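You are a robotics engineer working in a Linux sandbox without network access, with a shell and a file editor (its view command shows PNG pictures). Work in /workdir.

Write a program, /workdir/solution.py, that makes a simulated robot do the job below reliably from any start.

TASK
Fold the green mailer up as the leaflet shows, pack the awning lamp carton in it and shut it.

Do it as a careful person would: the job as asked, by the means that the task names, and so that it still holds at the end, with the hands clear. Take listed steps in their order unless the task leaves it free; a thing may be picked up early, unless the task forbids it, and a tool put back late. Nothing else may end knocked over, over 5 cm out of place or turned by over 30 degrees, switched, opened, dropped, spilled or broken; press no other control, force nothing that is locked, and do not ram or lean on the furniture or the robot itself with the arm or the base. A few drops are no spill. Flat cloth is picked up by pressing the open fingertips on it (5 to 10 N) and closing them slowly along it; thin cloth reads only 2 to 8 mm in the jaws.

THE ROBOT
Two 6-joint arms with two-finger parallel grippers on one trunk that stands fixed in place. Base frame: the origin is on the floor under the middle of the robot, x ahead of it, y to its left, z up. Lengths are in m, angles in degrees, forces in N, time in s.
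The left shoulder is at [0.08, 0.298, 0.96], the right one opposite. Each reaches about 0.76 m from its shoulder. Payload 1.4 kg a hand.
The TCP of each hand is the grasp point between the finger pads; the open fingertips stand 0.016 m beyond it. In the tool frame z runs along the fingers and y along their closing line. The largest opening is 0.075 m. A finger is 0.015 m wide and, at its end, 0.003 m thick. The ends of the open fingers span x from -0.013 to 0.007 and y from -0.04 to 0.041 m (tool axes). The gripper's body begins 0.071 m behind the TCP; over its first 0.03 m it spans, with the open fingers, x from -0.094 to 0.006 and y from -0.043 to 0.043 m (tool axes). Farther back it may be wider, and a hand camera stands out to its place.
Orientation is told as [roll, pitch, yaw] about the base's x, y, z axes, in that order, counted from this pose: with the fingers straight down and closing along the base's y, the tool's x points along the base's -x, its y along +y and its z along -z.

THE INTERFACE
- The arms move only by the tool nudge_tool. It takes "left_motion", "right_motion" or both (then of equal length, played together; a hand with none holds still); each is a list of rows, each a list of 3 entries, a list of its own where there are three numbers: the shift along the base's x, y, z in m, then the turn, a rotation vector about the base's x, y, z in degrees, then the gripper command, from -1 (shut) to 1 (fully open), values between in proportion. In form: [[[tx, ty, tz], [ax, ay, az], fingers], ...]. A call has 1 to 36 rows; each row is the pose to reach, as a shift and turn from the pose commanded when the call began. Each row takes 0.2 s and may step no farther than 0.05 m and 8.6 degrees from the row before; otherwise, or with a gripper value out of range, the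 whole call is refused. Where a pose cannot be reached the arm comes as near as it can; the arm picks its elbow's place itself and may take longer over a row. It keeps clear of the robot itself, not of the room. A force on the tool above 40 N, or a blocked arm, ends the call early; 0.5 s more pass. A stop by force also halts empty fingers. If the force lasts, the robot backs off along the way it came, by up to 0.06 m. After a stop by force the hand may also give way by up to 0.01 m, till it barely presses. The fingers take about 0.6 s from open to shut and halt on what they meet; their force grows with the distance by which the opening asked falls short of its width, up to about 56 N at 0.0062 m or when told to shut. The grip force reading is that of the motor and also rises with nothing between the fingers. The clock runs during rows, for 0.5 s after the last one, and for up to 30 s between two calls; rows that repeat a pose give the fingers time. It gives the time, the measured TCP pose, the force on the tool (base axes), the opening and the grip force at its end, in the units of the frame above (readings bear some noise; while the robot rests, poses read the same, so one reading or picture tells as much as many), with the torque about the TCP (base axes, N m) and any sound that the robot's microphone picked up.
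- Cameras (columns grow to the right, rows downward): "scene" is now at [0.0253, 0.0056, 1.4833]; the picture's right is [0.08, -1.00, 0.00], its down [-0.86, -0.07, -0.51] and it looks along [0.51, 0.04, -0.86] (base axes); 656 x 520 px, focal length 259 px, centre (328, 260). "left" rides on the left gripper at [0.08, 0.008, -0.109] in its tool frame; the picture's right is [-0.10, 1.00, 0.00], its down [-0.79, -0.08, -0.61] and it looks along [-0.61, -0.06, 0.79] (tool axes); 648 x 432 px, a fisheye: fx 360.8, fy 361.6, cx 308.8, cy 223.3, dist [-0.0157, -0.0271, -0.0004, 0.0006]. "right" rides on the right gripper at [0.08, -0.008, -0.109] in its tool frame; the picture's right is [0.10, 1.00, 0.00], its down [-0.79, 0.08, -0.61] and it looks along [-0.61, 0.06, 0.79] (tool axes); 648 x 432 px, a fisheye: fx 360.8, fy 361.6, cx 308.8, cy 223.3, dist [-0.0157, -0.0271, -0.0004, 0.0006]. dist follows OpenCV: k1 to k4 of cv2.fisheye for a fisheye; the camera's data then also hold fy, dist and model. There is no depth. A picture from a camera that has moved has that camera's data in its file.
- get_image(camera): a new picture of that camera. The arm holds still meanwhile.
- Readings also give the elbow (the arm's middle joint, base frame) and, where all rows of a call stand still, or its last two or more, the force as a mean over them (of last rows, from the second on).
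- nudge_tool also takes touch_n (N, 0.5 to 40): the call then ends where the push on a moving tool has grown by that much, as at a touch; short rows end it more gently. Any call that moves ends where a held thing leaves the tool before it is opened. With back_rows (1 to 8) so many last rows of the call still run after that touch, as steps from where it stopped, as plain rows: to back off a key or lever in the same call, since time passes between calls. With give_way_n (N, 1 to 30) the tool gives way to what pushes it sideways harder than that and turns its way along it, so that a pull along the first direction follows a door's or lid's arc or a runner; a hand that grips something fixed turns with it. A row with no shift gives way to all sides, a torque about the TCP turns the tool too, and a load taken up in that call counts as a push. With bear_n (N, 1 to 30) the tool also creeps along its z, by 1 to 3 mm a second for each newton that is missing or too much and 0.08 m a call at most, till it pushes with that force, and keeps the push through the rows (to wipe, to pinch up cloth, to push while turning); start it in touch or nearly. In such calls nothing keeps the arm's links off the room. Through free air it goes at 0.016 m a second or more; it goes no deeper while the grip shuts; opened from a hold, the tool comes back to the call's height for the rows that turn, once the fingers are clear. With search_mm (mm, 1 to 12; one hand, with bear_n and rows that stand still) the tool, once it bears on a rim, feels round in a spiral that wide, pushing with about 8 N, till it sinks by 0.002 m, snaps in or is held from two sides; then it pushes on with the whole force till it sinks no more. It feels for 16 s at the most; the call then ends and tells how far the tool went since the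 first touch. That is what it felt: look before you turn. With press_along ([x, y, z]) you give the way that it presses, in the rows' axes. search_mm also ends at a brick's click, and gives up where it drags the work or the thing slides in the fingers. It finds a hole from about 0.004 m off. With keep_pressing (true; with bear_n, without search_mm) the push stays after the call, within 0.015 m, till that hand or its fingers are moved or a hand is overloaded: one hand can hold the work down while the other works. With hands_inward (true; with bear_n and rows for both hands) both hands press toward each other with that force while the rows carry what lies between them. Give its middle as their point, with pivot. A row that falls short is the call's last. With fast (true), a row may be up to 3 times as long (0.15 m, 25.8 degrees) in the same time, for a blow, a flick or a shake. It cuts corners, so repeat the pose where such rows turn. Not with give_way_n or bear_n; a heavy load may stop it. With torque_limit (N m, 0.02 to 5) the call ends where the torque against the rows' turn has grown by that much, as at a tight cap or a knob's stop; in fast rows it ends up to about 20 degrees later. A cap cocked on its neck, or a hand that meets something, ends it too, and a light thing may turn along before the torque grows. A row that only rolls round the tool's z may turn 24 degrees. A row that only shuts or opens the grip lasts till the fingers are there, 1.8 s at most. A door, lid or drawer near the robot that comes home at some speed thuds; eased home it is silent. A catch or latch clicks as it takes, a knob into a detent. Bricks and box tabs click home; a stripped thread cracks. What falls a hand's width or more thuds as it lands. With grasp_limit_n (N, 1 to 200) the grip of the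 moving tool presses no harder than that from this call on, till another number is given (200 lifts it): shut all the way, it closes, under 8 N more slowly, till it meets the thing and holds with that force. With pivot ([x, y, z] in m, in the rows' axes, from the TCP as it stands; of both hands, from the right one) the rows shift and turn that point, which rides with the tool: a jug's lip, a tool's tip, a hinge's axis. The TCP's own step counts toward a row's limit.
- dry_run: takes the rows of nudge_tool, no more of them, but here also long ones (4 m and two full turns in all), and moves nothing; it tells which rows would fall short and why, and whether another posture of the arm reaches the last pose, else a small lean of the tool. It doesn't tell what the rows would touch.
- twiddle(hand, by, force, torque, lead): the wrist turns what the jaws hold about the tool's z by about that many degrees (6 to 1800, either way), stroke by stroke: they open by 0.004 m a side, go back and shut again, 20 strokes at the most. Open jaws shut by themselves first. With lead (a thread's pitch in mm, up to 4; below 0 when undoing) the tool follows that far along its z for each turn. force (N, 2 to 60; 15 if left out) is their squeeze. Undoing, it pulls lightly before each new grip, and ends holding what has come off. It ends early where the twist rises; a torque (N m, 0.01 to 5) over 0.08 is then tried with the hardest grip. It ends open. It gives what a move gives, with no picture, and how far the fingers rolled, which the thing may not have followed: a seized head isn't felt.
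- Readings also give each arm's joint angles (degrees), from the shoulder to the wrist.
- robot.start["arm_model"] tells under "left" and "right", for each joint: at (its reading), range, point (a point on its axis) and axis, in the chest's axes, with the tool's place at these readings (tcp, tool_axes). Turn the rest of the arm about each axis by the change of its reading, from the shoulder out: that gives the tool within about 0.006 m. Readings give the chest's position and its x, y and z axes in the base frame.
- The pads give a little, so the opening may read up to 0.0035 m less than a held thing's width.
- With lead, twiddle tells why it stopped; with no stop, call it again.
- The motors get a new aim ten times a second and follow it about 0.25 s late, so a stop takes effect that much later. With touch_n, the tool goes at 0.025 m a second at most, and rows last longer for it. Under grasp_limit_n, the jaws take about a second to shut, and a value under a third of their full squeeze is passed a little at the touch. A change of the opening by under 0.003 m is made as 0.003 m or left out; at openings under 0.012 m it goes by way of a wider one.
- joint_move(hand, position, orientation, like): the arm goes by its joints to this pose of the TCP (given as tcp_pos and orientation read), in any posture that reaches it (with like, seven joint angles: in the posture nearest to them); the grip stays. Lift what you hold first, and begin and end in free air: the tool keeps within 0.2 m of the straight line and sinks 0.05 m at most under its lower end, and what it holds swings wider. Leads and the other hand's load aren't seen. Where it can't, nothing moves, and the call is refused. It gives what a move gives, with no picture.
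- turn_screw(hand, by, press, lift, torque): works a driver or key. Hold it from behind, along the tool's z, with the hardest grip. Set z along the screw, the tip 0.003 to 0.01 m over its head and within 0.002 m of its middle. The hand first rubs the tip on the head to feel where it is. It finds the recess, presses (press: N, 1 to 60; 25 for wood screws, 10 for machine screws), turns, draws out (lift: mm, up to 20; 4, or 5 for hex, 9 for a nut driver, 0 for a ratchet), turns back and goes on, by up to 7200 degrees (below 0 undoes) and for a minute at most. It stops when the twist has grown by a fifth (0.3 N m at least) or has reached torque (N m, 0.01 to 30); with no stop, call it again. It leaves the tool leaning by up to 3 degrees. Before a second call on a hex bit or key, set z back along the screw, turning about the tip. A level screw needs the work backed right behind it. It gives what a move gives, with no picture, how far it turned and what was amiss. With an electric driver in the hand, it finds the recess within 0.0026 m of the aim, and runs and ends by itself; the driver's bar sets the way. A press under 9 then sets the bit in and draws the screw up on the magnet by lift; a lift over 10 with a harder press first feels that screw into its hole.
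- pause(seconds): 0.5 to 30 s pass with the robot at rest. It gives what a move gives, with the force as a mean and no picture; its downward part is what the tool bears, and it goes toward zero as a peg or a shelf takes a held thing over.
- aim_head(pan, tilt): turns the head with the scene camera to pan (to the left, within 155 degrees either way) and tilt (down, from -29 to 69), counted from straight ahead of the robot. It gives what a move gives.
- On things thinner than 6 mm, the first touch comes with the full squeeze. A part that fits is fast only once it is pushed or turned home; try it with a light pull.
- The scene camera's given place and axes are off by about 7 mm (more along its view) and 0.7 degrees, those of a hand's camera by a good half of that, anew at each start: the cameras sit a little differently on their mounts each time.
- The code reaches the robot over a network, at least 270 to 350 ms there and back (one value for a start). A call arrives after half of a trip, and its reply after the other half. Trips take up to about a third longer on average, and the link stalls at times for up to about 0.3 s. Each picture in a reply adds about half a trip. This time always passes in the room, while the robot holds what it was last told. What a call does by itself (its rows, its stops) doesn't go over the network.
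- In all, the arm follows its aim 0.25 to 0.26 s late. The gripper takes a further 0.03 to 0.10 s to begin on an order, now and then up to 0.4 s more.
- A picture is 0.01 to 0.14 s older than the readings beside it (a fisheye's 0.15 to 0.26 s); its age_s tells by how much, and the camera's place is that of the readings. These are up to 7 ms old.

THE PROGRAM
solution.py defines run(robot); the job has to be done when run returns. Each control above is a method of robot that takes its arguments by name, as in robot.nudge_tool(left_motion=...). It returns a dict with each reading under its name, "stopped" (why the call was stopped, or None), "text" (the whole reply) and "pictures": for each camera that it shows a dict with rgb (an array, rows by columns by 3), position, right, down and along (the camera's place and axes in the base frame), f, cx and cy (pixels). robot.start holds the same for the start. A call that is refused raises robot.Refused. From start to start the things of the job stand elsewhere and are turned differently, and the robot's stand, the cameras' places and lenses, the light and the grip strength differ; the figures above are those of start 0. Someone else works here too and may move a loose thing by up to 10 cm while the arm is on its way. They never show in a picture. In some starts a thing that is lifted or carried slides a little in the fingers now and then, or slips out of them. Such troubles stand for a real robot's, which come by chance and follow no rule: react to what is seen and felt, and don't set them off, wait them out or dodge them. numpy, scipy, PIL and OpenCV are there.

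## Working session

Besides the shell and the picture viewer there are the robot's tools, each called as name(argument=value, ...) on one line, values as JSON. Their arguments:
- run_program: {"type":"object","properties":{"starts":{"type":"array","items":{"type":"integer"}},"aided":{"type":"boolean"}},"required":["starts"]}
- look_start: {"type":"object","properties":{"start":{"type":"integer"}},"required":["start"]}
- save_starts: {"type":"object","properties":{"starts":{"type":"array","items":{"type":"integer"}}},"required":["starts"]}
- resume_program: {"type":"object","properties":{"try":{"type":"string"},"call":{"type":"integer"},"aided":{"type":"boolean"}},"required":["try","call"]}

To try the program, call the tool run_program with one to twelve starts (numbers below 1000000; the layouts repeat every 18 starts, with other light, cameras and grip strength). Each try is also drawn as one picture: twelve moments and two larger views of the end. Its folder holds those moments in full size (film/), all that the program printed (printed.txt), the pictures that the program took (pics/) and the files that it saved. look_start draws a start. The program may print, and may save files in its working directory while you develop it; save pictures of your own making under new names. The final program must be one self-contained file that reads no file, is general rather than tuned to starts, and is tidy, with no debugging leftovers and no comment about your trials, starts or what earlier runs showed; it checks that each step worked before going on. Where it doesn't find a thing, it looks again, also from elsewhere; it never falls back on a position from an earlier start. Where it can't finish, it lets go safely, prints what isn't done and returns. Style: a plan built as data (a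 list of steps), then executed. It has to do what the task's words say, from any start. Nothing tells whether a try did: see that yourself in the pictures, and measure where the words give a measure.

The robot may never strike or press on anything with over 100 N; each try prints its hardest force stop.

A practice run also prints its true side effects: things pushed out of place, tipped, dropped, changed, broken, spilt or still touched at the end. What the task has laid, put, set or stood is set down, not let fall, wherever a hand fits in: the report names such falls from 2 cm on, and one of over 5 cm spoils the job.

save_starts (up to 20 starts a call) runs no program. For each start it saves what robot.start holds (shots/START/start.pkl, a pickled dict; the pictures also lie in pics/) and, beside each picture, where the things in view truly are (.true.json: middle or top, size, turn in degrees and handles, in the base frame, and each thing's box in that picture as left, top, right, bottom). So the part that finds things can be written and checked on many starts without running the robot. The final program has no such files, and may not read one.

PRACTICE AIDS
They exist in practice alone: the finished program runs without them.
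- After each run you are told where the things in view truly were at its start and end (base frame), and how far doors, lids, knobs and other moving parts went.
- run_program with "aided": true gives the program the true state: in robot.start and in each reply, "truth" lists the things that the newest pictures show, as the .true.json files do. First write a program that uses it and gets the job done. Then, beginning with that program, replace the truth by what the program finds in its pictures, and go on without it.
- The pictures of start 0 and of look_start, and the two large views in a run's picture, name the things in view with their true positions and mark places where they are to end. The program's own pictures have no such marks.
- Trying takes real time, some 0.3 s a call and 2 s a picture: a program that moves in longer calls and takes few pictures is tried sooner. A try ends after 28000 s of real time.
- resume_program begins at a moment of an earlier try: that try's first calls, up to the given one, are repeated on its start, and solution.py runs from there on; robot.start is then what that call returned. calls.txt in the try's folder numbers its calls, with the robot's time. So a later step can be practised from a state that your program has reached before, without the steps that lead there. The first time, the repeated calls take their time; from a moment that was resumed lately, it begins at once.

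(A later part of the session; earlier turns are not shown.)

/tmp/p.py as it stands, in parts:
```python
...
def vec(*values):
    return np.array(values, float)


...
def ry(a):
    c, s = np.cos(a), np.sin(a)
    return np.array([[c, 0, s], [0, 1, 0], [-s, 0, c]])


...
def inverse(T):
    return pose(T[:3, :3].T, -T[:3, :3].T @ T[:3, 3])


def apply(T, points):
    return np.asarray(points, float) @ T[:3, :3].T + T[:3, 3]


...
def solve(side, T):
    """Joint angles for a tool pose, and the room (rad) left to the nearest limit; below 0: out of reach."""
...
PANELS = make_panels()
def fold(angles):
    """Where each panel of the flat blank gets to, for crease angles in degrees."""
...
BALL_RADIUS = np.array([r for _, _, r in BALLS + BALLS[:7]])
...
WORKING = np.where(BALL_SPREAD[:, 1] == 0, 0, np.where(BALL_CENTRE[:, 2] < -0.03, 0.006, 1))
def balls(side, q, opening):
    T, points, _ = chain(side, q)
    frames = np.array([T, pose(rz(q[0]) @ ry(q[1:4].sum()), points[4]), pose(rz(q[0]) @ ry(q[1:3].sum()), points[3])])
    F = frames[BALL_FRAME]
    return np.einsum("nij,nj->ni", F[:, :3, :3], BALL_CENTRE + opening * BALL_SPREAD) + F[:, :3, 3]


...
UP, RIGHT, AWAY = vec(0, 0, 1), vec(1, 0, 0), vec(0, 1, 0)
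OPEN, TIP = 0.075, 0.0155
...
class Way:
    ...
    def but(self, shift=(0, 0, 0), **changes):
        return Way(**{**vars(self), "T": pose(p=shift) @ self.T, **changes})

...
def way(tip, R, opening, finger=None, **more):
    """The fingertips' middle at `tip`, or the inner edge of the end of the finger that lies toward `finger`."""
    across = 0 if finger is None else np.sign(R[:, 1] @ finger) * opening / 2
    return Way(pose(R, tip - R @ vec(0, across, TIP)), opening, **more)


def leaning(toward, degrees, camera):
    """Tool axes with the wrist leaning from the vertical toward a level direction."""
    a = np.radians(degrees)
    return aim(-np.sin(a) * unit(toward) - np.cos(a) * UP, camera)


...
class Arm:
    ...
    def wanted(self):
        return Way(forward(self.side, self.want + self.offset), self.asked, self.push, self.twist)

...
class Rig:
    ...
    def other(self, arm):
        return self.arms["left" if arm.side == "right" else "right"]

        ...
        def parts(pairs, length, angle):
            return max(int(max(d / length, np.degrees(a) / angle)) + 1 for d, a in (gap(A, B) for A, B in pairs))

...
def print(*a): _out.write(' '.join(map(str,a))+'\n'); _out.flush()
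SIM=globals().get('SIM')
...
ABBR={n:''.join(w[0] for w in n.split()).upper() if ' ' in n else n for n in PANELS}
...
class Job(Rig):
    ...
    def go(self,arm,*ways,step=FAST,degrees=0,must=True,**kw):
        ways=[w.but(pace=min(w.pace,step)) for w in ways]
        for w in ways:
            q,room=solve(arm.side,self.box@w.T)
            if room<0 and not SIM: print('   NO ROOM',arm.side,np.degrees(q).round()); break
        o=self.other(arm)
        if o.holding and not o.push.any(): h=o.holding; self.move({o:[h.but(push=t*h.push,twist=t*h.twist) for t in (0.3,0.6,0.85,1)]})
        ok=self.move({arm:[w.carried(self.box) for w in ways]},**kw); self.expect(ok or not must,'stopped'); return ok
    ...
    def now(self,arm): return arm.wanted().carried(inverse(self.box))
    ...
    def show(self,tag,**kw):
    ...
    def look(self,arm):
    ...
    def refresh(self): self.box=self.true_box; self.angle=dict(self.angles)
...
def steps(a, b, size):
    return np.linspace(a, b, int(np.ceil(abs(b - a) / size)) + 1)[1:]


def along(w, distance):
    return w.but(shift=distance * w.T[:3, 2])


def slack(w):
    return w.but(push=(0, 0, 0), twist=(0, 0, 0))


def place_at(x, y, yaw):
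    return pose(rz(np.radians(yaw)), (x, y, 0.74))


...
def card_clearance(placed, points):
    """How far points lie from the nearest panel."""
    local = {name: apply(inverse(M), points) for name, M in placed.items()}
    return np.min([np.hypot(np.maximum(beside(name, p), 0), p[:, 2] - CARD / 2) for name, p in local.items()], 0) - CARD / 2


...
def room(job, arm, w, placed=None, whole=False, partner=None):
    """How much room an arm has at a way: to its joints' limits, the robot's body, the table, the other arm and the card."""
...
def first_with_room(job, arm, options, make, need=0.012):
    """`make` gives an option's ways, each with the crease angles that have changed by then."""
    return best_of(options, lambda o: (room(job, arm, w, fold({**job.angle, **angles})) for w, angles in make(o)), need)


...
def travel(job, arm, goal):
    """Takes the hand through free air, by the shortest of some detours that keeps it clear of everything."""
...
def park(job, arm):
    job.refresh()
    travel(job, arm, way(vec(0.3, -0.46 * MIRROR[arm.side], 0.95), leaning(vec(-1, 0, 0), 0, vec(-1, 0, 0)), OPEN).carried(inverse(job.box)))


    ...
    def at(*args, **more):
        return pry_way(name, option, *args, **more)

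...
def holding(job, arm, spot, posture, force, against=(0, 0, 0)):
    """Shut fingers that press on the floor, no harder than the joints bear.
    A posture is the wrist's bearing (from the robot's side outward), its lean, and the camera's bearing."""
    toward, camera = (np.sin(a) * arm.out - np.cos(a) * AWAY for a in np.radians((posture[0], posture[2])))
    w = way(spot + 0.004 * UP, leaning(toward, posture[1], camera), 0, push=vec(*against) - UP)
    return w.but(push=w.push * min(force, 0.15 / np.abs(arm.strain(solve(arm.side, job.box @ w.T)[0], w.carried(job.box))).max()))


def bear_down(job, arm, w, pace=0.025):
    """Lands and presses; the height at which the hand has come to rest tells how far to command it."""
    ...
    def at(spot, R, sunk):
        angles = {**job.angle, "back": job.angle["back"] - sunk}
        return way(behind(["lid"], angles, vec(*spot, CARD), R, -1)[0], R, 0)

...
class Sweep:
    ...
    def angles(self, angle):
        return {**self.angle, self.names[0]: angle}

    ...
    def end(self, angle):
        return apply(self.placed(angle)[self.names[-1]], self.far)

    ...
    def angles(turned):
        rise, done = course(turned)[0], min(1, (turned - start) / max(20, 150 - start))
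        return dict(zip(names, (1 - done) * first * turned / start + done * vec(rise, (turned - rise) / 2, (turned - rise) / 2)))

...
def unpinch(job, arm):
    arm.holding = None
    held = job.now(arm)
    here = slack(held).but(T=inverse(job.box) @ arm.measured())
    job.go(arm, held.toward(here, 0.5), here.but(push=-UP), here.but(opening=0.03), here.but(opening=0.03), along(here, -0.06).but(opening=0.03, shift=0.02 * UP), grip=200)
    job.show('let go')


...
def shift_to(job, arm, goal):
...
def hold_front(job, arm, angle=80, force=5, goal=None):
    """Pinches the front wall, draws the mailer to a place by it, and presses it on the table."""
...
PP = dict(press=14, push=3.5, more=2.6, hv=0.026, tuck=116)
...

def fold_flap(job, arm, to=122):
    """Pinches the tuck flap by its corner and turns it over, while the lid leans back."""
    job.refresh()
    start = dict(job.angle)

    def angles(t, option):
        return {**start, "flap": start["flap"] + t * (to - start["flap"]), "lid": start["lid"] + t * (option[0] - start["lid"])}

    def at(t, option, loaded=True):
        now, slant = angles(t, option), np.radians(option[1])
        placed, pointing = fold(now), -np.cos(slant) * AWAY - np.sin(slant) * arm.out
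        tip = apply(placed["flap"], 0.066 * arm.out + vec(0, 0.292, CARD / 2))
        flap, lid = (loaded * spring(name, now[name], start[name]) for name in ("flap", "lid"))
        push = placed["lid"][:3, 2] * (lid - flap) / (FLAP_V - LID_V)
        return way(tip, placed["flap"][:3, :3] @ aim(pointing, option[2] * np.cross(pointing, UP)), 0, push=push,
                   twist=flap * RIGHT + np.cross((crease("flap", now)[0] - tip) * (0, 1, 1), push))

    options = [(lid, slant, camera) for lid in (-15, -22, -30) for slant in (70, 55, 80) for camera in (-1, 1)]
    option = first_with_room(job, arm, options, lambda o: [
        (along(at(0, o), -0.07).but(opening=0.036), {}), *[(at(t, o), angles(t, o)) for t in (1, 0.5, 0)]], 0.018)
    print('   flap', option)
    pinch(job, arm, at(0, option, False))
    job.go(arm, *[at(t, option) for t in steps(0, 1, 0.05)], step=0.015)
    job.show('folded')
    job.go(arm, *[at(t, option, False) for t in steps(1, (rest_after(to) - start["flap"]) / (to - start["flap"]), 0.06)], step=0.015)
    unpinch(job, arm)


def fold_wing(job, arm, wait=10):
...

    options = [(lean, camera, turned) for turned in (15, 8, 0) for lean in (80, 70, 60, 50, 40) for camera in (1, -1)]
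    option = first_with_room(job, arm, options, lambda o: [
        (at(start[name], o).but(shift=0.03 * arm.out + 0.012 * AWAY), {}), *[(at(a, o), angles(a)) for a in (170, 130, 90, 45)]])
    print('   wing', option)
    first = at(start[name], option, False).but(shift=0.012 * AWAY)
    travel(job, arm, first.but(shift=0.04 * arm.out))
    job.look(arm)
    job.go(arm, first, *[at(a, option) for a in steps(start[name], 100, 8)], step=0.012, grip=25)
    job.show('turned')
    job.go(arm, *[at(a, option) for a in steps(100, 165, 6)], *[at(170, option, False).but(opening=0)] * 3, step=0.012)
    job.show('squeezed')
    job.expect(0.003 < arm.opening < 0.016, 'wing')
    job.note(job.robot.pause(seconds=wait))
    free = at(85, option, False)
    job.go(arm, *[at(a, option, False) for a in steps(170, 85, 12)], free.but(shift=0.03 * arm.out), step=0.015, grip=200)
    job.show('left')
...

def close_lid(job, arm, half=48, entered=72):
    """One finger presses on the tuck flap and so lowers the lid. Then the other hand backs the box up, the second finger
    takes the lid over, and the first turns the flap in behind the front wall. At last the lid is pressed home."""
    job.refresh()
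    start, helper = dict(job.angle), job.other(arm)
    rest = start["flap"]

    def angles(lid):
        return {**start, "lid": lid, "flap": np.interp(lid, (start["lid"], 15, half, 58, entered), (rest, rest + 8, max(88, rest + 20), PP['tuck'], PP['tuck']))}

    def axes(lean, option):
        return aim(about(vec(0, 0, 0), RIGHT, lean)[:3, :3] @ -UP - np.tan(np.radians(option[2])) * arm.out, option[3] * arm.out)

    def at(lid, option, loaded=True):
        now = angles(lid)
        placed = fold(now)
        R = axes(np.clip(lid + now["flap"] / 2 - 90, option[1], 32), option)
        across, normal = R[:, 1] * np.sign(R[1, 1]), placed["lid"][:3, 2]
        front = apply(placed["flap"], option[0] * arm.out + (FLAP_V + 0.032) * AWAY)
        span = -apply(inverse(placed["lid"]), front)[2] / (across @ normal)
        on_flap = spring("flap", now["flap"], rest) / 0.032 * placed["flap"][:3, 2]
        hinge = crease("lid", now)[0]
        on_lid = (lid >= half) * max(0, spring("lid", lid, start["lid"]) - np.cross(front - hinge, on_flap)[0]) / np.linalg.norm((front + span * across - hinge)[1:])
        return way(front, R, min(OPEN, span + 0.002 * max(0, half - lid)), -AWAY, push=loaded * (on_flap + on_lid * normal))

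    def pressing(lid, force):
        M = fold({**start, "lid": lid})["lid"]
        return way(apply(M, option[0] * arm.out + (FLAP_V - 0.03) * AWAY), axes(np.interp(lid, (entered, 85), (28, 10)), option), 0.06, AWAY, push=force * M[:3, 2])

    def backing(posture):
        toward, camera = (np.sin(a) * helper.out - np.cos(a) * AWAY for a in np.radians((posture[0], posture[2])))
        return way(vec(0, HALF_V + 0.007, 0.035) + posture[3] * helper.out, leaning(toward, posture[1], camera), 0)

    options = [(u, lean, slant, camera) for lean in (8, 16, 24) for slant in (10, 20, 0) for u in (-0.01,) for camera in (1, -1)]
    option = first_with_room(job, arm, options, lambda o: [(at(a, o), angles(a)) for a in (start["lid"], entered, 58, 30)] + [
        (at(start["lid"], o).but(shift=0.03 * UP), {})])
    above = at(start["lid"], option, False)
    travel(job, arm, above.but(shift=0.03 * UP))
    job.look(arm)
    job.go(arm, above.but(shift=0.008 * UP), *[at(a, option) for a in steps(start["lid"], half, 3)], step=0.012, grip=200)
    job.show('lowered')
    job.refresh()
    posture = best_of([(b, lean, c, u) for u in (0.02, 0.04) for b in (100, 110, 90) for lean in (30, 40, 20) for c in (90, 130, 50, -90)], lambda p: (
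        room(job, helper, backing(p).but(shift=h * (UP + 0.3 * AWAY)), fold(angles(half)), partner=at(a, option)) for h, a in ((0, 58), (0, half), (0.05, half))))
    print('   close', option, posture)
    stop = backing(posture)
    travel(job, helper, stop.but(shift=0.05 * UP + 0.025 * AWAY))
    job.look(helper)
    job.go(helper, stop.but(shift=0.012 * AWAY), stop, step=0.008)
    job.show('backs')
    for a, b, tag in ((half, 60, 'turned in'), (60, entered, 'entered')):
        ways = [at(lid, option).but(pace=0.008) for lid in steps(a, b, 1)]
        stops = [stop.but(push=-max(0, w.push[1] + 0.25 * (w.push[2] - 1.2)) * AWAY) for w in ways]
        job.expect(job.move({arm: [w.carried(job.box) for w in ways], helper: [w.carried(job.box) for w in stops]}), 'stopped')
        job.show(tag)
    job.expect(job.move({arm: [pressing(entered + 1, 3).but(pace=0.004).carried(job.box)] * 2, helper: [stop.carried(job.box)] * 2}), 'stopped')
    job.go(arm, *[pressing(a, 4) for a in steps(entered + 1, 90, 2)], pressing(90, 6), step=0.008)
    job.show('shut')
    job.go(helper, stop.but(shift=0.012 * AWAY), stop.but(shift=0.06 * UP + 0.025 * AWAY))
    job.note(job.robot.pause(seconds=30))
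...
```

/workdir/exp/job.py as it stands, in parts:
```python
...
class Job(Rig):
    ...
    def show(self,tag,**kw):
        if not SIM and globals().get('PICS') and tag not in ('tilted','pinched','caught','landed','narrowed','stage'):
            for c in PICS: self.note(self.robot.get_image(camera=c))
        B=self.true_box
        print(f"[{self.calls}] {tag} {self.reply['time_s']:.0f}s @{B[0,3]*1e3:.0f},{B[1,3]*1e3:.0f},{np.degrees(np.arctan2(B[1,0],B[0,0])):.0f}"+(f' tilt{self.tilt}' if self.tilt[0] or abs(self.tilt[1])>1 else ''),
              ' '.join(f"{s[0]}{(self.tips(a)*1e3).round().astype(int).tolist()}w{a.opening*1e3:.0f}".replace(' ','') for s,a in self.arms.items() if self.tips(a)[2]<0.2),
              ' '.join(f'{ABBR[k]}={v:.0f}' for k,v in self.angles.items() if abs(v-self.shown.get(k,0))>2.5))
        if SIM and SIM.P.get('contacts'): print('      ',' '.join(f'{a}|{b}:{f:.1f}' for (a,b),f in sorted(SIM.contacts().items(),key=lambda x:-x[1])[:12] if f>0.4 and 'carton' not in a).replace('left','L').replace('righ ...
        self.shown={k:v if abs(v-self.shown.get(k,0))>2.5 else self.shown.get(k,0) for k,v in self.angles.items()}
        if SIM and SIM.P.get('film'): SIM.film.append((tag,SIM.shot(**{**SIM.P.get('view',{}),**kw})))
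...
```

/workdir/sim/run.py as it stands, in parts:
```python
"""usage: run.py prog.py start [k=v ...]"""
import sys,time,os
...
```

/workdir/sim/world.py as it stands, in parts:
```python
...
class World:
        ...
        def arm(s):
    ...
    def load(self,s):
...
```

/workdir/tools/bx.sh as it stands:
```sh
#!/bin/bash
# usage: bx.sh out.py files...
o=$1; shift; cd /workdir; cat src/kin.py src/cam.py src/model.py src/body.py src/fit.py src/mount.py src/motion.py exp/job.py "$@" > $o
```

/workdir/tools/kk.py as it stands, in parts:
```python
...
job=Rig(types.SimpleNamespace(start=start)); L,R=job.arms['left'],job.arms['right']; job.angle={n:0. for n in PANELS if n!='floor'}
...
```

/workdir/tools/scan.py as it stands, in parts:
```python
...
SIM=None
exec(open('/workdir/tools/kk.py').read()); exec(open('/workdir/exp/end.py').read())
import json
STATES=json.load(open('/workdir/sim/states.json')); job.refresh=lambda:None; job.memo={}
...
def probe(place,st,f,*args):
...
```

```bash
cd /workdir; python3 - <<'E'
s=open('exp/end.py').read()
s=s.replace("half=48, entered=72","half=52, entered=72")
s=s.replace("(start[\"lid\"], 15, half, 58, entered), (rest, rest + 8, max(88, rest + 20), PP['tuck'], PP['tuck'])","(start[\"lid\"], 15, half, 59, entered), (rest, rest + 8, rest + 10, PP['tuck'], PP['tuck'])")
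s=s.replace('''R = axes(np.clip(lid + now["flap"] / 2 - 90, option[1], 32), option)''','''R = axes(np.clip(lid + now["flap"] / 2 - 90, np.interp(lid, (10, 45), (option[1], 5)), 32), option)''')
s=s.replace('''        return way(front, R, min(OPEN, span + 0.002 * max(0, half - lid)), -AWAY,''','''        return way(front, R, span if lid >= half else at(half, option).opening, -AWAY,''')
s=s.replace("for lean in (8, 16, 24) for slant in (10, 20, 0) for u in (-0.01,) for camera in (1, -1)]","for lean in (14, 22) for slant in (18, 28, 10) for u in (-0.01,) for camera in (1, -1)]")
s=s.replace("for u in (0.02, 0.04) for b in (100, 110, 90) for lean in (30, 40, 20) for c in (90, 130, 50, -90)]","for u in (0.025, 0.045) for b in (120, 110, 130, 100) for lean in (45, 55, 35) for c in (90,)]")
s=s.replace("((half, 60, 'turned in'), (60, entered, 'entered'))","((half, 60, 'turned in'), (60, entered, 'entered'))").replace("for lid in steps(a, b, 1)]","for lid in steps(a, b, 0.7)]")
s=s.replace("def fold_flap(job, arm, to=122)","def fold_flap(job, arm, to=118)")
s+='''

def hold_side(job, arm, goal, force=12):
    """Pinches a finished side wall, draws the mailer to a place by it, and presses it on the table."""
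    job.refresh()
    if arm.opening > 0.015:
        w = way(0.105 * arm.out + vec(0, -0.012, 0.02), leaning(arm.out, 0, -AWAY) @ ry(-np.radians(20)), 0)
        travel(job, arm, along(w, -0.07).but(opening=0.036))
        job.look(arm)
        job.go(arm, w.but(opening=0.036), w, w, w, grip=200)
    arm.holding = None
    shift_to(job, arm, goal)
    held = job.now(arm)
    job.go(arm, *[held.but(push=-f * force * UP) for f in (0.4, 0.8, 1)])
    arm.holding = arm.wanted()
    job.show('holds')
'''
open('exp/end.py','w').write(s)
E
cat > exp/m7.py <<'E'
def plan(job):
    L,R=job.arms['left'],job.arms['right']
    return [(hold_side,R,place_at(.38,.17,-66)),(fold_wing,L),(hold_front,L,90,0),(unpinch,R),(stand_by,R),(hold_side,L,place_at(.37,.16,-108)),(fold_flap,R),(fold_wing,R),(stand_by,R),(unpinch,L),(stand_by,L),
     (close_lid,L),(park,L),(park,R)]
def main(job):
    P=plan(job); a,b=(SIM and SIM.P.get('range')) or globals().get('RANGE',(0,99))
    if SIM: [(park(job,x),job.look(x)) for x in job.arms.values()]
    for k,(f,*args) in list(enumerate(P))[a:b]:
        print('==',k,f.__name__,args[0].side,args[1] if len(args)>1 and isinstance(args[1],str) else ''); f(job,*args)
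    print('END',{ABBR[k]:round(v) for k,v in job.angles.items() if k in('front','back','lid','flap','left wing','right wing')})
E
tools/bx.sh /tmp/p.py exp/steps.py exp/end.py exp/m7.py; python3 sim/run.py /tmp/p.py 5 film=1 keep=16 err=0.001 st=b place=[.42,.19,-90]  contacts=1 "view={'eye':(-.5,-.15,.25),'at':(0,.03,.11),'f':420}" | cut -c1-170
```

```text
== 0 hold_side right 
[9] dragged 14s @380,176,-67 tilt(1, 1) r[106,-16,27]w9 front=89 back=87 lid=-5 LFE=90 LBE=90 LO=90 LT=90 LI=90 RFE=90 RBE=90 RO=90 RT=90 RI=90
       R inner|R1:39.5 R outer|R4:39.3 R inner|R2:17.2 R outer|R5:16.3 floor|table:1.8 R back ear|R inner:1.2 R front ear|R inner:1.2
[10] holds 15s @385,175,-66 r[106,-14,26]w8 
       R inner|R1:39.5 R outer|R4:38.7 R inner|R2:17.2 R outer|R5:16.5 floor|table:7.2 R back ear|R inner:1.4 R front ear|R inner:1.3
== 1 fold_wing left 
   option 17 of 30 0.019
   wing (50, -1, 8)
[13] turned 28s @393,171,-67 tilt(2, 4) l[-97,67,141]w49 r[106,-15,26]w9 front=85 back=91 lid=5 flap=-5 LW=76 RW=-4
       R inner|R1:48.2 R outer|R4:40.2 R outer|R5:17.4 floor|table:14.0 R inner|R2:9.3 R back ear|R inner:8.6 R back ear|R outer:8.4 R front ear|R inner:7.3 R front ear|R
[14] squeezed 31s @402,165,-70 tilt(2, 4) l[-88,72,143]w7 r[106,-15,27]w9 lid=-7 LW=155
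       R inner|R1:41.8 R outer|R4:41.3 L4|lid:23.6 L wing|L1:23.5 R outer|R5:17.7 floor|table:16.6 R inner|R2:14.7 R back ear|R outer:5.6 R front ear|R outer:5.2 R back e
[16] left 44s @399,164,-68 l[-141,65,139]w75 r[105,-14,26]w8 back=87 lid=-4 LW=100
       R outer|R4:40.4 R inner|R1:38.3 R outer|R5:16.6 R inner|R2:16.6 floor|table:14.0 R back ear|R inner:1.8 R back ear|R outer:1.7 R front ear|R inner:1.0 R front ear|
== 2 hold_front left 
   option 1 of 16 0.032
   front hold (0.05, 32, 1)
[21] pinched 58s @397,164,-68 l[-48,-70,40]w2 r[105,-14,26]w8 lid=5
       front|L4:53.2 front|L1:50.1 R outer|R4:40.3 R inner|R1:38.4 R outer|R5:16.7 R inner|R2:16.6 floor|table:14.9 front|L2:5.7 front|L5:2.8 R back ear|R inner:1.9 R bac
[22] holds 60s @397,165,-68 l[-49,-66,40]w2 r[105,-14,26]w8 front=90 lid=-1
       front|L1:52.6 front|L4:50.3 R outer|R4:40.5 R inner|R1:38.3 R outer|R5:16.6 R inner|R2:16.6 floor|table:9.0 front|L5:5.7 front|L2:3.3 R front ear|R outer:1.3 R fro
== 3 unpinch right 
[24] let go 63s @397,162,-69 l[-50,-66,41]w2 r[103,-35,101]w30 back=90
       front|L1:38.5 front|L5:33.8 front|L4:22.3 front|L2:10.8
== 4 stand_by right 
== 5 hold_side left 
[27] dragged 69s @382,160,-106 tilt(4, 7) l[-49,-71,44]w2 r[211,126,150]w75 
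       front|L4:53.7 front|L1:52.8 floor|table:4.4 front|L2:3.3 front|L5:1.5
[28] dragged 70s @365,163,-108 tilt(4, 8) l[-49,-69,44]w2 r[204,152,150]w75 
       front|L2:42.0 front|L4:33.4 front|L1:17.0 front|L5:8.3 floor|table:1.0
[29] holds 72s @358,165,-109 tilt(3, 6) l[-51,-67,39]w2 r[203,160,150]w75 
       front|L4:66.3 front|L1:60.9 floor|table:5.4 front|L2:0.6
== 6 fold_flap right 
   option 14 of 18 0.02
   flap (-30, 55, -1)
[34] pinched 80s @348,167,-110 tilt(2, 2) l[-55,-66,32]w2 flap=-1 RW=-0
       front|L4:50.8 front|L1:49.1 flap|R5:43.4 flap|R1:39.3 flap|R2:9.6 flap|R4:7.1 front|L2:6.3 front|L5:5.6
[35] folded 85s @355,165,-110 tilt(1, 2) l[-55,-67,30]w2 r[59,86,181]w2 back=84 lid=-24 flap=116 LW=97
       flap|R4:56.7 flap|R1:55.3 front|L1:51.9 front|L4:48.7 front|L5:6.3 front|L2:5.1 R back ear|R top:5.0 floor|table:3.9 L back ear|L top:2.5 flap|L wing:1.9
[37] let go 89s @354,167,-110 tilt(1, 2) l[-55,-67,30]w2 back=87 lid=-10 flap=55
       front|L1:51.9 front|L4:49.8 front|L5:6.1 front|L2:4.2 floor|table:0.8
== 7 fold_wing right 
   option 0 of 30 0.01
   wing (80, 1, 15)
[40] turned 98s @349,168,-110 tilt(1, 3) l[-55,-66,30]w2 r[78,84,147]w50 back=91 lid=4 RW=4
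       front|L4:50.0 front|L1:49.8 front|L5:6.2 front|L2:6.0 back|L top:0.8 back|R top:0.8 lid|R1:0.7 front|R top:0.6 front|L top:0.6 floor|table:0.5
[41] squeezed 102s @350,172,-109 tilt(1, 2) l[-55,-66,30]w2 r[67,87,142]w0 lid=-2 RW=19
       front|L4:50.3 front|L1:49.1 front|L2:6.4 front|L5:6.2 floor|table:2.7 R wing|R7:2.3 back|L top:0.7 back|R top:0.7
[41] FAILED wing 102s @350,172,-109 tilt(1, 2) l[-55,-66,30]w2 r[67,87,142]w0 
       front|L4:50.3 front|L1:49.1 front|L2:6.4 front|L5:6.2 floor|table:2.7 R wing|R7:2.3 back|L top:0.7 back|R top:0.7

sim 102 real 30 {'k': 1.2, 'mu_f': 0.59, 'mu_c': 0.46, 'sett': 0.59}
```

```bash
cd /workdir; python3 - <<'E'
s=open('exp/end.py').read()
s=s[:s.index("def hold_side(")]+'''def hold_box(job, arm, force=16):
    """Presses the floor of the finished box down, clear of where the lid and its wings get to."""
    job.refresh()
    later = {"lid": 8, "flap": max(job.angle["flap"], 0), job.other(arm).side + " wing": 120}
    w = first_with_room(job, arm, [holding(job, arm, u * arm.out + v * AWAY, (b, lean, b + c), force) for u, v in ((0.01, -0.025), (0.025, -0.03), (0, -0.015))
                                   for lean in (22, 30, 14) for b in (70, 50, 85) for c in (0, 20)], lambda w: [(w, later), (w, {}), (slack(w).but(shift=0.08 * UP), {})])
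    travel(job, arm, slack(w).but(shift=0.08 * UP))
    job.look(arm)
    bear_down(job, arm, w)


def move_box(job, arm, goal):
    """Draws the finished box to a place by the wall that the hand has, or else by its front wall."""
    if arm.opening > 0.015:
        hold_front(job, arm, 90, 0)
    arm.holding = None
    job.go(arm, job.now(arm).but(push=-2 * UP))
    shift_to(job, arm, goal)
    unpinch(job, arm)


def grasp_side(job,arm):
    job.refresh()
    w = way(0.105 * arm.out + vec(0, -0.012, 0.02), leaning(arm.out, 0, -AWAY) @ ry(-np.radians(20)), 0)
    travel(job, arm, along(w, -0.07).but(opening=0.036))
    job.look(arm)
    job.go(arm, w.but(opening=0.036), w, w, w, grip=200)
'''
open('exp/end.py','w').write(s)
s=open('exp/m7.py').read()
a=s.index("    return [(hold_side"); b=s.index("def main")
s=s[:a]+'''    return [(grasp_side,R),(move_box,R,place_at(.38,.17,-66)),(hold_box,R),(fold_wing,L),(stand_by,R),(move_box,L,place_at(.38,.16,-108)),(hold_box,L),(fold_flap,R),(fold_wing,R),(stand_by,R),(stand_by,L),
     (close_lid,L),(park,L),(park,R)]
'''+s[b:]
open('exp/m7.py','w').write(s)
E
tools/bx.sh /tmp/p.py exp/steps.py exp/end.py exp/m7.py; python3 sim/run.py /tmp/p.py 5 film=1 keep=16 err=0.001 st=b place=[.42,.19,-90]  "view={'eye':(-.5,-.15,.25),'at':(0,.03,.11),'f':420}" | cut -c1-170
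```

```text
== 0 grasp_side right 
== 1 move_box right 
[10] dragged 15s @378,176,-67 tilt(1, 2) r[106,-15,27]w9 front=88 back=86 lid=-4 LFE=90 LBE=90 LO=90 LT=90 LI=90 RFE=90 RBE=90 RO=90 RT=90 RI=90
[11] let go 17s @378,174,-67 r[102,-34,106]w30 
== 2 hold_box right 
   option 19 of 54 0.007
[17] holds 30s @378,174,-66 r[23,-31,6]w0 back=91 lid=-0
== 3 fold_wing left 
   option 7 of 30 0.019
   wing (50, -1, 15)
   travel spare -0.002 [np.float64(0.038), np.float64(0.022)]
[20] turned 41s @378,173,-66 l[-88,50,138]w50 r[23,-31,6]w0 lid=3 LW=102
[21] squeezed 45s @382,172,-67 l[-71,63,139]w4 r[24,-31,6]w0 LW=177
[23] left 58s @382,171,-67 l[-128,52,138]w75 r[24,-31,6]w0 LW=103
== 4 stand_by right 
== 5 move_box left 
   option 1 of 16 0.031
   front hold (0.05, 32, 1)
   travel spare -0.003 [np.float64(0.023), np.float64(0.032)]
[30] pinched 78s @385,172,-66 l[-48,-67,41]w2 r[242,-43,151]w75 
[31] holds 80s @383,171,-67 l[-49,-66,42]w2 r[241,-40,151]w75 front=90
[33] dragged 83s @389,159,-107 tilt(1, 3) l[-49,-68,41]w2 r[199,119,151]w75 
[34] dragged 84s @378,162,-109 tilt(2, 4) l[-48,-67,41]w2 r[196,133,151]w75 
[35] let go 86s @376,162,-109 l[-81,-67,112]w30 r[195,136,151]w75 
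== 6 hold_box left 
   option 45 of 54 0.002
[41] holds 96s @376,163,-109 l[-1,-14,6]w0 r[196,137,151]w75 
== 7 fold_flap right 
   option 14 of 18 0.017
   flap (-30, 55, -1)
[46] pinched 104s @373,166,-109 l[-1,-14,6]w0 flap=-3
[46] FAILED pinch 104s @373,166,-109 l[-1,-14,6]w0 

sim 105 real 18 {'k': 1.2, 'mu_f': 0.59, 'mu_c': 0.46, 'sett': 0.59}
```

```bash
cd /workdir; sed -i 's/if self.tips(a)\[2\]<0.2)/if self.tips(a)[2]<0.2 or a.opening<0.07)/' exp/job.py; cat > /tmp/s.py <<'E'
exec(open('/workdir/tools/scan.py').read())
for place,arm,st in (((.38,.17,-66),R,{**STATES['b']}),((.38,.16,-108),L,{**STATES['b'],'left wing':103})):
    f,w=probe(place,st,hold_box,arm); later={**job.angle,"lid": 8, job.other(arm).side + " wing": 120}
    print(round(f,3),w.T[:3,3],w.T[:3,2],w.T[:3,0],parts(arm,w,fold(later)),parts(arm,w.but(shift=0.08*UP),fold(job.angle)))
    q=solve(arm.side,job.box@w.T)[0]; c=apply(inverse(job.box),balls(arm.side,q,0)); d=card_clearance(fold(later),c)-(BALL_RADIUS-WORKING); i=d.argsort()[:3]; print(i,d[i],c[i])
for place in ((.38,.16,-108),(.41,.17,-100),(.41,.19,-90),(.38,.19,-100),(.42,.19,-108)):
    print(place,probe(place,'b',fold_flap,R),probe(place,'bf',fold_wing,R))
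for place in ((.38,.17,-66),(.41,.17,-66),(.41,.12,-70)): print(place,probe(place,'b',fold_flap,L),probe(place,'bf',fold_wing,L))
E
python3 /tmp/s.py
```

```text
0.002 [ 0.032 -0.033  0.017] [-0.47   0.171 -0.866] [ 0.883  0.091 -0.461] (array([ 53.,  53.,  -8., -68., -19., -60.]), array([0.141, 0.126, 0.054, 0.383, 0.002])) (array([ 53.,  45., -13., -55., -19., -60.]), array([0.127, 0.145, 0.134, 0.35 , 0.045]))
[4 2 7] [0.002 0.005 0.006] [[ 0.057 -0.057  0.06 ]
 [ 0.019 -0.054  0.062]
 [ 0.065 -0.081  0.077]]
0.002 [-0.006 -0.02   0.017] [ 0.383  0.321 -0.866] [-0.861 -0.216 -0.461] (array([-19.,  23.,  48., -92.,  22.,  68.]), array([0.096, 0.13 , 0.054, 0.606, 0.002])) (array([-19.,   8.,  43., -71.,  22.,  68.]), array([0.111, 0.147, 0.134, 0.589, 0.033]))
[ 8 17 16] [0.002 0.003 0.003] [[-0.02  -0.077  0.077]
 [-0.031  0.005  0.208]
 [-0.128 -0.078  0.08 ]]
(0.38, 0.16, -108) (np.float64(0.021264305665695704), (-30, 55, -1)) (np.float64(0.010318960008955236), (80, 1, 15))
(0.41, 0.17, -100) (np.float64(0.031142321313417667), (-30, 55, -1)) (np.float64(0.010318960008955111), (80, 1, 8))
(0.41, 0.19, -90) (np.float64(0.028466818091826444), (-22, 70, -1)) (np.float64(0.010318960008955129), (80, 1, 0))
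(0.38, 0.19, -100) (np.float64(0.031142321313417633), (-30, 55, -1)) (np.float64(0.010318960008955174), (80, 1, 8))
(0.42, 0.19, -108) (np.float64(0.031142321313417536), (-30, 55, -1)) (np.float64(0.010318960008955198), (80, 1, 15))
(0.38, 0.17, -66) (np.float64(-0.0017277420297541646), (-30, 70, -1)) (np.float64(0.023946786347192855), (60, -1, 0))
(0.41, 0.17, -66) (np.float64(0.0032578114812419155), (-30, 70, -1)) (np.float64(0.023946786347192925), (60, -1, 0))
(0.41, 0.12, -70) (np.float64(0.0032578114812419987), (-30, 70, -1)) (np.float64(0.02394678634719296), (60, -1, 0))
```

```bash
cd /workdir; cat > /tmp/s.py <<'E'
exec(open('/workdir/tools/scan.py').read())
import itertools
for place,arm,st,later in (((.38,.17,-66),R,{**STATES['b']},{'lid':6,'left wing':120}),((.40,.17,-104),L,{**STATES['b'],'left wing':103},{'lid':2,'flap':60,'right wing':120})):
    job.box=place_at(*place); job.angle={**{n:0. for n in PANELS if n!='floor'},**st}; P=fold({**job.angle,**later})
    out=sorted([(round(1e3*min(room(job,arm,w,P),room(job,arm,slack(w).but(shift=0.08*UP),P))),o) for o in itertools.product((0,0.02),(-0.03,-0.015,0),(0,25,50,75),(15,22,30),(-30,0,30,60)) for w in [holding(job,arm,o[0]*arm.out+o[1]*AWAY,(o[2],o[3],o[2]+o[4]),16)]],reverse=True)
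    print(out[:14])
E
python3 /tmp/s.py
```

```text
[(2, (0.02, -0.03, 50, 30, -30)), (0, (0.02, -0.015, 25, 30, -30)), (-1, (0.02, -0.015, 75, 30, 60)), (-1, (0.02, -0.03, 75, 30, 30)), (-2, (0.02, -0.015, 50, 30, 30)), (-3, (0.02, -0.03, 25, 30, -30)), (-3, (0.02, -0.03, 0, 30, -30)), (-4, (0.02, -0.015, 50, 30, 60)), (-4, (0, -0.015, 75, 30, 60)), (-5, (0.02, 0, 25, 30, -30)), (-5, (0.02, -0.03, 50, 30, 0)), (-5, (0, -0.03, 25, 30, -30)), (-6, (0.02, -0.015, 75, 30, 30)), (-6, (0.02, -0.03, 75, 22, 60))]
[(3, (0.02, -0.03, 0, 30, 60)), (3, (0, -0.03, 0, 30, 60)), (0, (0.02, -0.03, 25, 30, 30)), (0, (0, -0.03, 25, 30, 30)), (-1, (0.02, -0.015, 25, 30, 60)), (-1, (0, -0.015, 25, 30, 60)), (-2, (0.02, -0.03, 0, 30, 30)), (-2, (0.02, -0.03, 0, 30, -30)), (-2, (0, -0.03, 0, 30, 30)), (-2, (0, -0.03, 0, 30, -30)), (-3, (0.02, -0.015, 0, 30, 60)), (-3, (0, -0.015, 0, 30, 60)), (-4, (0.02, -0.015, 50, 30, 60)), (-4, (0, -0.015, 50, 30, 60))]
```

```bash
cd /workdir; python3 - <<'E'
s=open('exp/end.py').read()
a=s.index("    later = {\"lid\": 8"); b=s.index("    travel(job, arm, slack(w).but(shift=0.08 * UP))")
s=s[:a]+'''    w = first_with_room(job, arm, [holding(job, arm, u * arm.out + v * AWAY, (b, lean, b + c), force) for u, v in ((0.02, -0.028), (0.02, -0.018))
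                                   for lean in (30, 25, 35) for b in (0, 25, 50) for c in (-30, 0, 30, 60)], lambda w: [(w, later), (slack(w).but(shift=0.08 * UP), {})], 0.008)
'''+s[b:]
s=s.replace("def hold_box(job, arm, force=16):","def hold_box(job, arm, later, force=16):")
open('exp/end.py','w').write(s)
s=open('exp/m7.py').read()
s=s.replace("(hold_box,R)","(hold_box,R,{'lid':2,'left wing':120})").replace("(hold_box,L)","(hold_box,L,{'flap':60,'right wing':120})").replace("(.38,.16,-108)","(.39,.165,-105)")
open('exp/m7.py','w').write(s)
E
tools/bx.sh /tmp/p.py exp/steps.py exp/end.py exp/m7.py; python3 sim/run.py /tmp/p.py 5 film=1 keep=12 err=0.001 st=b place=[.42,.19,-90] contacts=1 "view={'eye':(-.5,-.15,.25),'at':(0,.03,.11),'f':420}" | cut -c1-170 | sed -n '/== 2/,$p'
```

```text
== 2 hold_box right 
   option 49 of 72 0.014
[17] holds 27s @377,173,-67 r[20,-18,6]w0 back=91 lid=2
       floor|table:5.9 floor|R4:4.2 floor|R1:2.7
== 3 fold_wing left 
   option 7 of 30 0.019
   wing (50, -1, 15)
   travel spare -0.0 [np.float64(0.038), np.float64(0.025)]
[20] turned 38s @374,170,-67 l[-87,46,140]w50 r[20,-18,6]w0 LW=102
       floor|table:20.9 floor|R4:11.6 floor|R1:7.2 L wing|L1:3.6
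[21] squeezed 42s @377,170,-67 l[-69,61,140]w4 r[20,-18,6]w0 lid=6 LW=177
       L wing|L1:25.2 L4|lid:20.0 floor|table:14.9 floor|R4:9.6 floor|R1:5.0 L wing|L4:4.9
[23] left 55s @378,169,-67 l[-127,51,137]w75 r[21,-19,6]w0 lid=2 LW=104 RW=-3
       floor|table:21.9 floor|R4:13.4 floor|R1:7.1
== 4 stand_by right 
== 5 move_box left 
   option 1 of 16 0.031
   front hold (0.05, 32, 1)
   travel spare -0.002 [np.float64(0.022), np.float64(0.032)]
[31] pinched 74s @380,170,-66 l[-48,-67,41]w2 r[241,-47,149]w75 
       front|L4:53.0 front|L1:49.9 front|L2:6.2 front|L5:2.9
[32] holds 76s @379,170,-66 l[-48,-66,42]w2 r[242,-46,149]w75 front=91
       front|L4:53.1 front|L1:53.1 front|L5:3.2 front|L2:3.1
[34] dragged 79s @398,163,-105 tilt(1, 3) l[-49,-68,41]w2 r[215,96,149]w75 
       front|L1:40.7 front|L4:38.3 front|L2:15.0 front|L5:10.4
[35] let go 81s @397,164,-105 l[-81,-68,112]w30 r[215,99,149]w75 
       floor|table:0.8
== 6 hold_box left 
   option 27 of 72 0.005
[41] holds 92s @384,167,-106 tilt(7, 7) l[-21,-13,12]w0 r[213,115,149]w75 front=84
       floor|table:16.3 front|L6:9.2 floor|L1:5.9 L front ear|L top:2.2 R front ear|R top:2.1
== 7 fold_flap right 
   option 16 of 18 0.014
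   flap (-30, 80, -1)
[46] pinched 101s @384,167,-106 tilt(6, 7) l[-21,-13,12]w0 r[65,59,227]w0 
       floor|table:16.7 front|L6:9.4 floor|L1:5.8 L front ear|L top:2.2 R front ear|R top:2.1
[46] FAILED pinch 101s @384,167,-106 tilt(6, 7) l[-21,-13,12]w0 r[65,59,227]w0 
       floor|table:16.7 front|L6:9.4 floor|L1:5.8 L front ear|L top:2.2 R front ear|R top:2.1

sim 101 real 20 {'k': 1.2, 'mu_f': 0.59, 'mu_c': 0.46, 'sett': 0.59}
```

```bash
cd /workdir; python3 - <<'E'
s=open('exp/m7.py').read()
a=s.index("    return [(grasp_side"); b=s.index("def main")
s=s[:a]+'''    return [(hold_front,R,93,16,place_at(.39,.17,-66)),(fold_wing,L),(stand_by,L),(unpinch,R),(stand_by,R),(hold_front,L,93,16,place_at(.39,.165,-105)),(fold_flap,R),(fold_wing,R),(stand_by,R),(unpinch,L),(stand_by,L),
     (close_lid,L),(park,L),(park,R)]
'''+s[b:]
open('exp/m7.py','w').write(s)
E
tools/bx.sh /tmp/p.py exp/steps.py exp/end.py exp/m7.py; python3 sim/run.py /tmp/p.py 5 film=1 keep=12 err=0.001 st=b place=[.42,.19,-90] contacts=1 "view={'eye':(-.5,-.15,.25),'at':(0,.03,.11),'f':420}" | cut -c1-170
```

```text
== 0 hold_front right 
   option 1 of 16 0.031
   front hold (0.05, 32, 1)
[9] pinched 14s @421,190,-90 r[49,-66,42]w2 front=90 back=90 LFE=90 LBE=90 LO=90 LT=90 LI=90 RFE=90 RBE=90 RO=90 RT=90 RI=90
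       front|R4:55.2 front|R1:53.6 front|R2:3.0 front|R5:2.5 floor|table:1.4
[10] dragged 16s @391,169,-66 r[49,-68,42]w2 
       front|R1:40.8 front|R4:39.2 front|R2:13.6 front|R5:10.7
[11] holds 17s @393,171,-65 r[49,-65,42]w2 
       front|R1:49.6 front|R4:40.8 floor|table:15.8 front|R5:13.0 front|R2:8.7 front|R top:6.8 front|L top:6.8 floor|R front ear:2.6 floor|L front ear:2.6 R front ear|R o
== 1 fold_wing left 
   option 7 of 30 0.019
   wing (50, -1, 15)
   travel spare -0.003 [np.float64(0.038), np.float64(0.024)]
[14] turned 29s @399,163,-64 l[-90,46,143]w50 r[49,-65,42]w2 lid=6 LW=99
       front|R1:46.5 front|R4:38.0 front|R5:18.5 floor|table:15.0 front|R2:8.3 front|R top:5.3 front|L top:5.3 L wing|L1:4.0 R back ear|R outer:1.6 floor|R front ear:0.8 
[15] squeezed 33s @404,162,-66 l[-76,62,144]w5 r[48,-65,42]w2 lid=1 LW=176
       front|R4:54.1 front|R1:53.3 L wing|L1:25.3 floor|table:24.9 L4|lid:15.6 L wing|L4:9.4 front|R2:6.4 front|R top:2.8 front|L top:2.8 front|R5:1.5
[17] left 46s @404,164,-67 l[-133,45,139]w75 r[48,-66,42]w2 LW=103
       front|R1:52.9 front|R4:51.3 floor|table:17.7 front|R5:3.8 front|R2:3.8 front|R top:1.4 front|L top:1.4
== 2 stand_by left 
   option 1 of 4 0.032
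== 3 unpinch right 
[19] let go 54s @399,167,-66 l[-232,9,147]w75 r[80,-64,114]w30 
       floor|table:0.7
== 4 stand_by right 
== 5 hold_front left 
   option 1 of 16 0.03
   front hold (0.05, 32, 1)
[25] pinched 67s @401,167,-65 l[-49,-66,40]w2 r[240,-42,153]w75 
       front|L4:38.3 front|L1:37.6 front|L2:16.1 front|L5:10.2
[26] dragged 69s @391,166,-105 tilt(1, 3) l[-49,-66,41]w2 r[208,132,153]w75 
       front|L4:62.8 front|L1:56.4 front|L2:2.3 floor|table:1.2 front|L5:0.4
[27] holds 70s @394,163,-107 l[-50,-65,37]w2 r[202,134,153]w75 
       front|L4:55.2 front|L1:50.3 floor|table:10.7 front|L2:5.5 front|L5:2.9 front|R top:1.9 front|L top:1.9
== 6 fold_flap right 
   option 12 of 18 0.019
   flap (-30, 70, -1)
[32] pinched 79s @403,167,-106 l[-51,-66,35]w2 r[66,70,248]w1 back=87 flap=7
       flap|R1:52.4 flap|R4:51.2 front|L4:42.9 front|L1:33.7 front|L2:20.4 floor|table:17.6 front|L5:9.4 front|L top:6.9 front|R top:6.9
[33] folded 84s @409,171,-106 l[-47,-66,36]w2 r[66,86,180]w2 back=84 lid=-25 flap=116
       flap|R4:57.8 front|L4:54.1 flap|R1:54.0 front|L1:52.6 floor|table:14.1 flap|L wing:4.9 R back ear|R top:3.5 L back ear|L top:3.4 front|L2:3.3 front|L5:2.9
[35] let go 88s @411,170,-106 l[-48,-66,35]w2 r[123,53,257]w30 back=88 lid=-10 flap=59
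       front|L4:52.4 front|L1:51.3 floor|table:15.0 front|L2:6.2 front|L5:2.2
== 7 fold_wing right 
   option 10 of 30 0.01
   wing (80, 1, 8)
[38] turned 98s @408,171,-106 tilt(1, 1) l[-48,-66,34]w2 r[86,86,146]w48 back=91 lid=3 RW=25
       front|L1:52.4 front|L4:52.0 floor|table:12.0 front|L2:4.1 front|L5:3.6 front|L top:2.4 front|R top:2.4 lid|R1:1.8 flap|L15:1.3 back|R top:1.3 back|L top:1.3
[39] squeezed 101s @407,171,-106 l[-48,-66,33]w2 r[61,85,141]w0 lid=-3
       front|L4:61.1 front|L1:49.4 front|L2:9.2 floor|table:7.2 back|L top:0.8 back|R top:0.8 R wing|R7:0.5
[39] FAILED wing 101s @407,171,-106 l[-48,-66,33]w2 r[61,85,141]w0 
       front|L4:61.1 front|L1:49.4 front|L2:9.2 floor|table:7.2 back|L top:0.8 back|R top:0.8 R wing|R7:0.5

sim 101 real 31 {'k': 1.2, 'mu_f': 0.59, 'mu_c': 0.46, 'sett': 0.59}
```

```bash
cd /workdir; sed 's/    job.go(arm, first, \*\[at(a, option) for a in steps(start\[name\], 100, 8)\], step=0.012, grip=25)/    job.go(arm, first, step=0.012, grip=25); job.show("first")\n    for a0 in range(0,100,20): job.go(arm,*[at(a, option) for a in steps(a0, a0+20, 8)], step=0.012); job.show(str(a0+20)); print("      want",(1e3*apply(at(a0+20,option).T,vec(0,0,TIP))).round(), at(a0+20,option).push)/' exp/end.py > /tmp/end.py; python3 - <<'E'
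import json
S=json.load(open('/workdir/sim/states.json')); S['bf']={**S['b'],'lid':-10,'flap':59,'left wing':100}; json.dump(S,open('/workdir/sim/states.json','w'))
E
sed 's/(fold_flap,R),//' exp/m7.py > /tmp/m7.py; tools/bx.sh /tmp/p.py exp/steps.py /tmp/end.py /tmp/m7.py;  python3 sim/run.py /tmp/p.py 5 film=1 keep=8 err=0.001 st=bf place=[.405,.17,-105] range=[5,7] contacts=1 "view={'eye':(.1,.02,.6),'at':(.1,.06,.14),'f':700}" | cut -c1-170 | sed -n '/== 6/,$p'
```

```text
== 6 fold_wing right 
   option 10 of 30 0.01
   wing (80, 1, 8)
[14] first 26s @402,162,-106 l[-50,-65,41]w2 r[132,134,130]w75 
       front|L4:54.7 front|L1:49.9 floor|table:21.4 front|L2:5.8 front|L5:2.0
[15] 20 27s @402,162,-106 l[-50,-66,41]w2 r[130,97,137]w75 lid=-1 RW=13
       front|L4:56.1 front|L1:50.2 floor|table:19.7 front|L2:6.0 front|L5:1.9 back|R top:0.6 back|L top:0.6 R wing|R1:0.6
      want [130. 101. 138.] [-0.3949 -1.0816  0.0851]
[16] 40 29s @402,162,-106 l[-50,-66,41]w2 r[125,82,138]w75 lid=3 RW=29
       front|L4:53.7 front|L1:49.6 floor|table:18.0 front|L2:6.0 front|L5:2.7 R wing|R1:1.4 back|R top:0.6 back|L top:0.6
      want [125.  86. 139.] [-1.0181 -1.2118  0.0614]
[17] 60 30s @402,162,-106 l[-50,-66,41]w2 r[115,71,138]w75 RW=48
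       front|L4:55.7 front|L1:50.6 floor|table:18.1 front|L2:6.3 front|L5:2.6 R wing|R1:2.5 back|L top:0.8 back|R top:0.8
      want [114.  76. 140.] [-1.7435 -1.0053  0.0509]
[18] 80 32s @402,162,-106 l[-50,-66,41]w2 r[102,72,139]w75 lid=-0 RW=75
       front|L4:53.4 front|L1:50.1 floor|table:20.1 front|L2:5.6 R wing|R1:3.1 front|L5:3.0
      want [101.  75. 140.] [-2.4055 -0.4211  0.051 ]
[19] 100 33s @404,164,-105 l[-50,-65,41]w2 r[95,68,140]w49 lid=-7 RW=94
       front|L1:53.5 front|L4:50.1 floor|table:19.1 front|L5:6.2 R wing|R1:4.1 front|L2:2.2
      want [ 89.  67. 141.] [-2.8283  0.4897 -0.0943]
[19] turned 33s @404,164,-105 l[-50,-65,41]w2 r[95,68,140]w49 
       front|L1:53.5 front|L4:50.1 floor|table:19.1 front|L5:6.2 R wing|R1:4.1 front|L2:2.2
[20] squeezed 37s @409,170,-103 l[-50,-66,41]w2 r[82,78,138]w4 lid=-12 flap=62 RW=176
       front|L1:54.1 front|L4:51.9 R wing|R1:25.3 floor|table:24.3 lid|R4:16.3 R wing|R4:9.6 front|L5:5.4 front|L2:2.0 front|L top:0.7 front|R top:0.7
[22] left 50s @408,174,-104 l[-48,-66,42]w2 r[141,68,139]w75 RW=103
       front|L4:53.4 front|L1:49.5 floor|table:22.0 front|L2:6.3 front|L5:2.8
END {'front': 91, 'back': 88, 'lid': -10, 'flap': 61, 'LW': 99, 'RW': 103}

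sim 50 real 13 {'k': 1.2, 'mu_f': 0.59, 'mu_c': 0.46, 'sett': 0.59}
```

```bash
cd /workdir; tools/bx.sh /tmp/p.py exp/steps.py /tmp/end.py exp/m7.py;  python3 sim/run.py /tmp/p.py 5 film=1 keep=8 err=0.001 st=b place=[.42,.19,-90] range=[0,8] contacts=1 "view={'eye':(.1,.02,.6),'at':(.1,.06,.14),'f':700}" | cut -c1-170 | sed -n '/== 7/,$p'
```

```text
(no output)
```

```bash
cd /workdir; tail -12 /tmp/sim5/log.txt | cut -c1-200
```

```text
       front|L4:65.3 front|L1:56.0 front|L2:3.4
[31] dragged 74s @391,166,-106 tilt(2, 3) l[-49,-67,42]w2 r[213,142,153]w75 
       front|L4:52.1 front|L1:50.4 front|L2:5.8 front|L5:3.6 floor|table:1.4
[32] holds 75s @394,162,-107 l[-50,-65,36]w2 r[206,145,153]w75 
       front|L4:58.4 front|L1:50.8 floor|table:13.7 front|L2:5.1 front|L5:2.4 front|L top:1.8 front|R top:1.8
== 6 fold_flap right 
   option 14 of 18 0.022
   flap (-30, 55, -1)
[37] pinched 84s @402,166,-107 l[-52,-66,35]w2 r[66,67,247]w0 flap=3
       front|L4:52.4 front|L1:51.2 flap|R1:49.2 flap|R4:46.0 front|L2:5.1 floor|table:4.2 front|L5:3.4
[37] FAILED pinch 84s @402,166,-107 l[-52,-66,35]w2 r[66,67,247]w0 
       front|L4:52.4 front|L1:51.2 flap|R1:49.2 flap|R4:46.0 front|L2:5.1 floor|table:4.2 front|L5:3.4
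```

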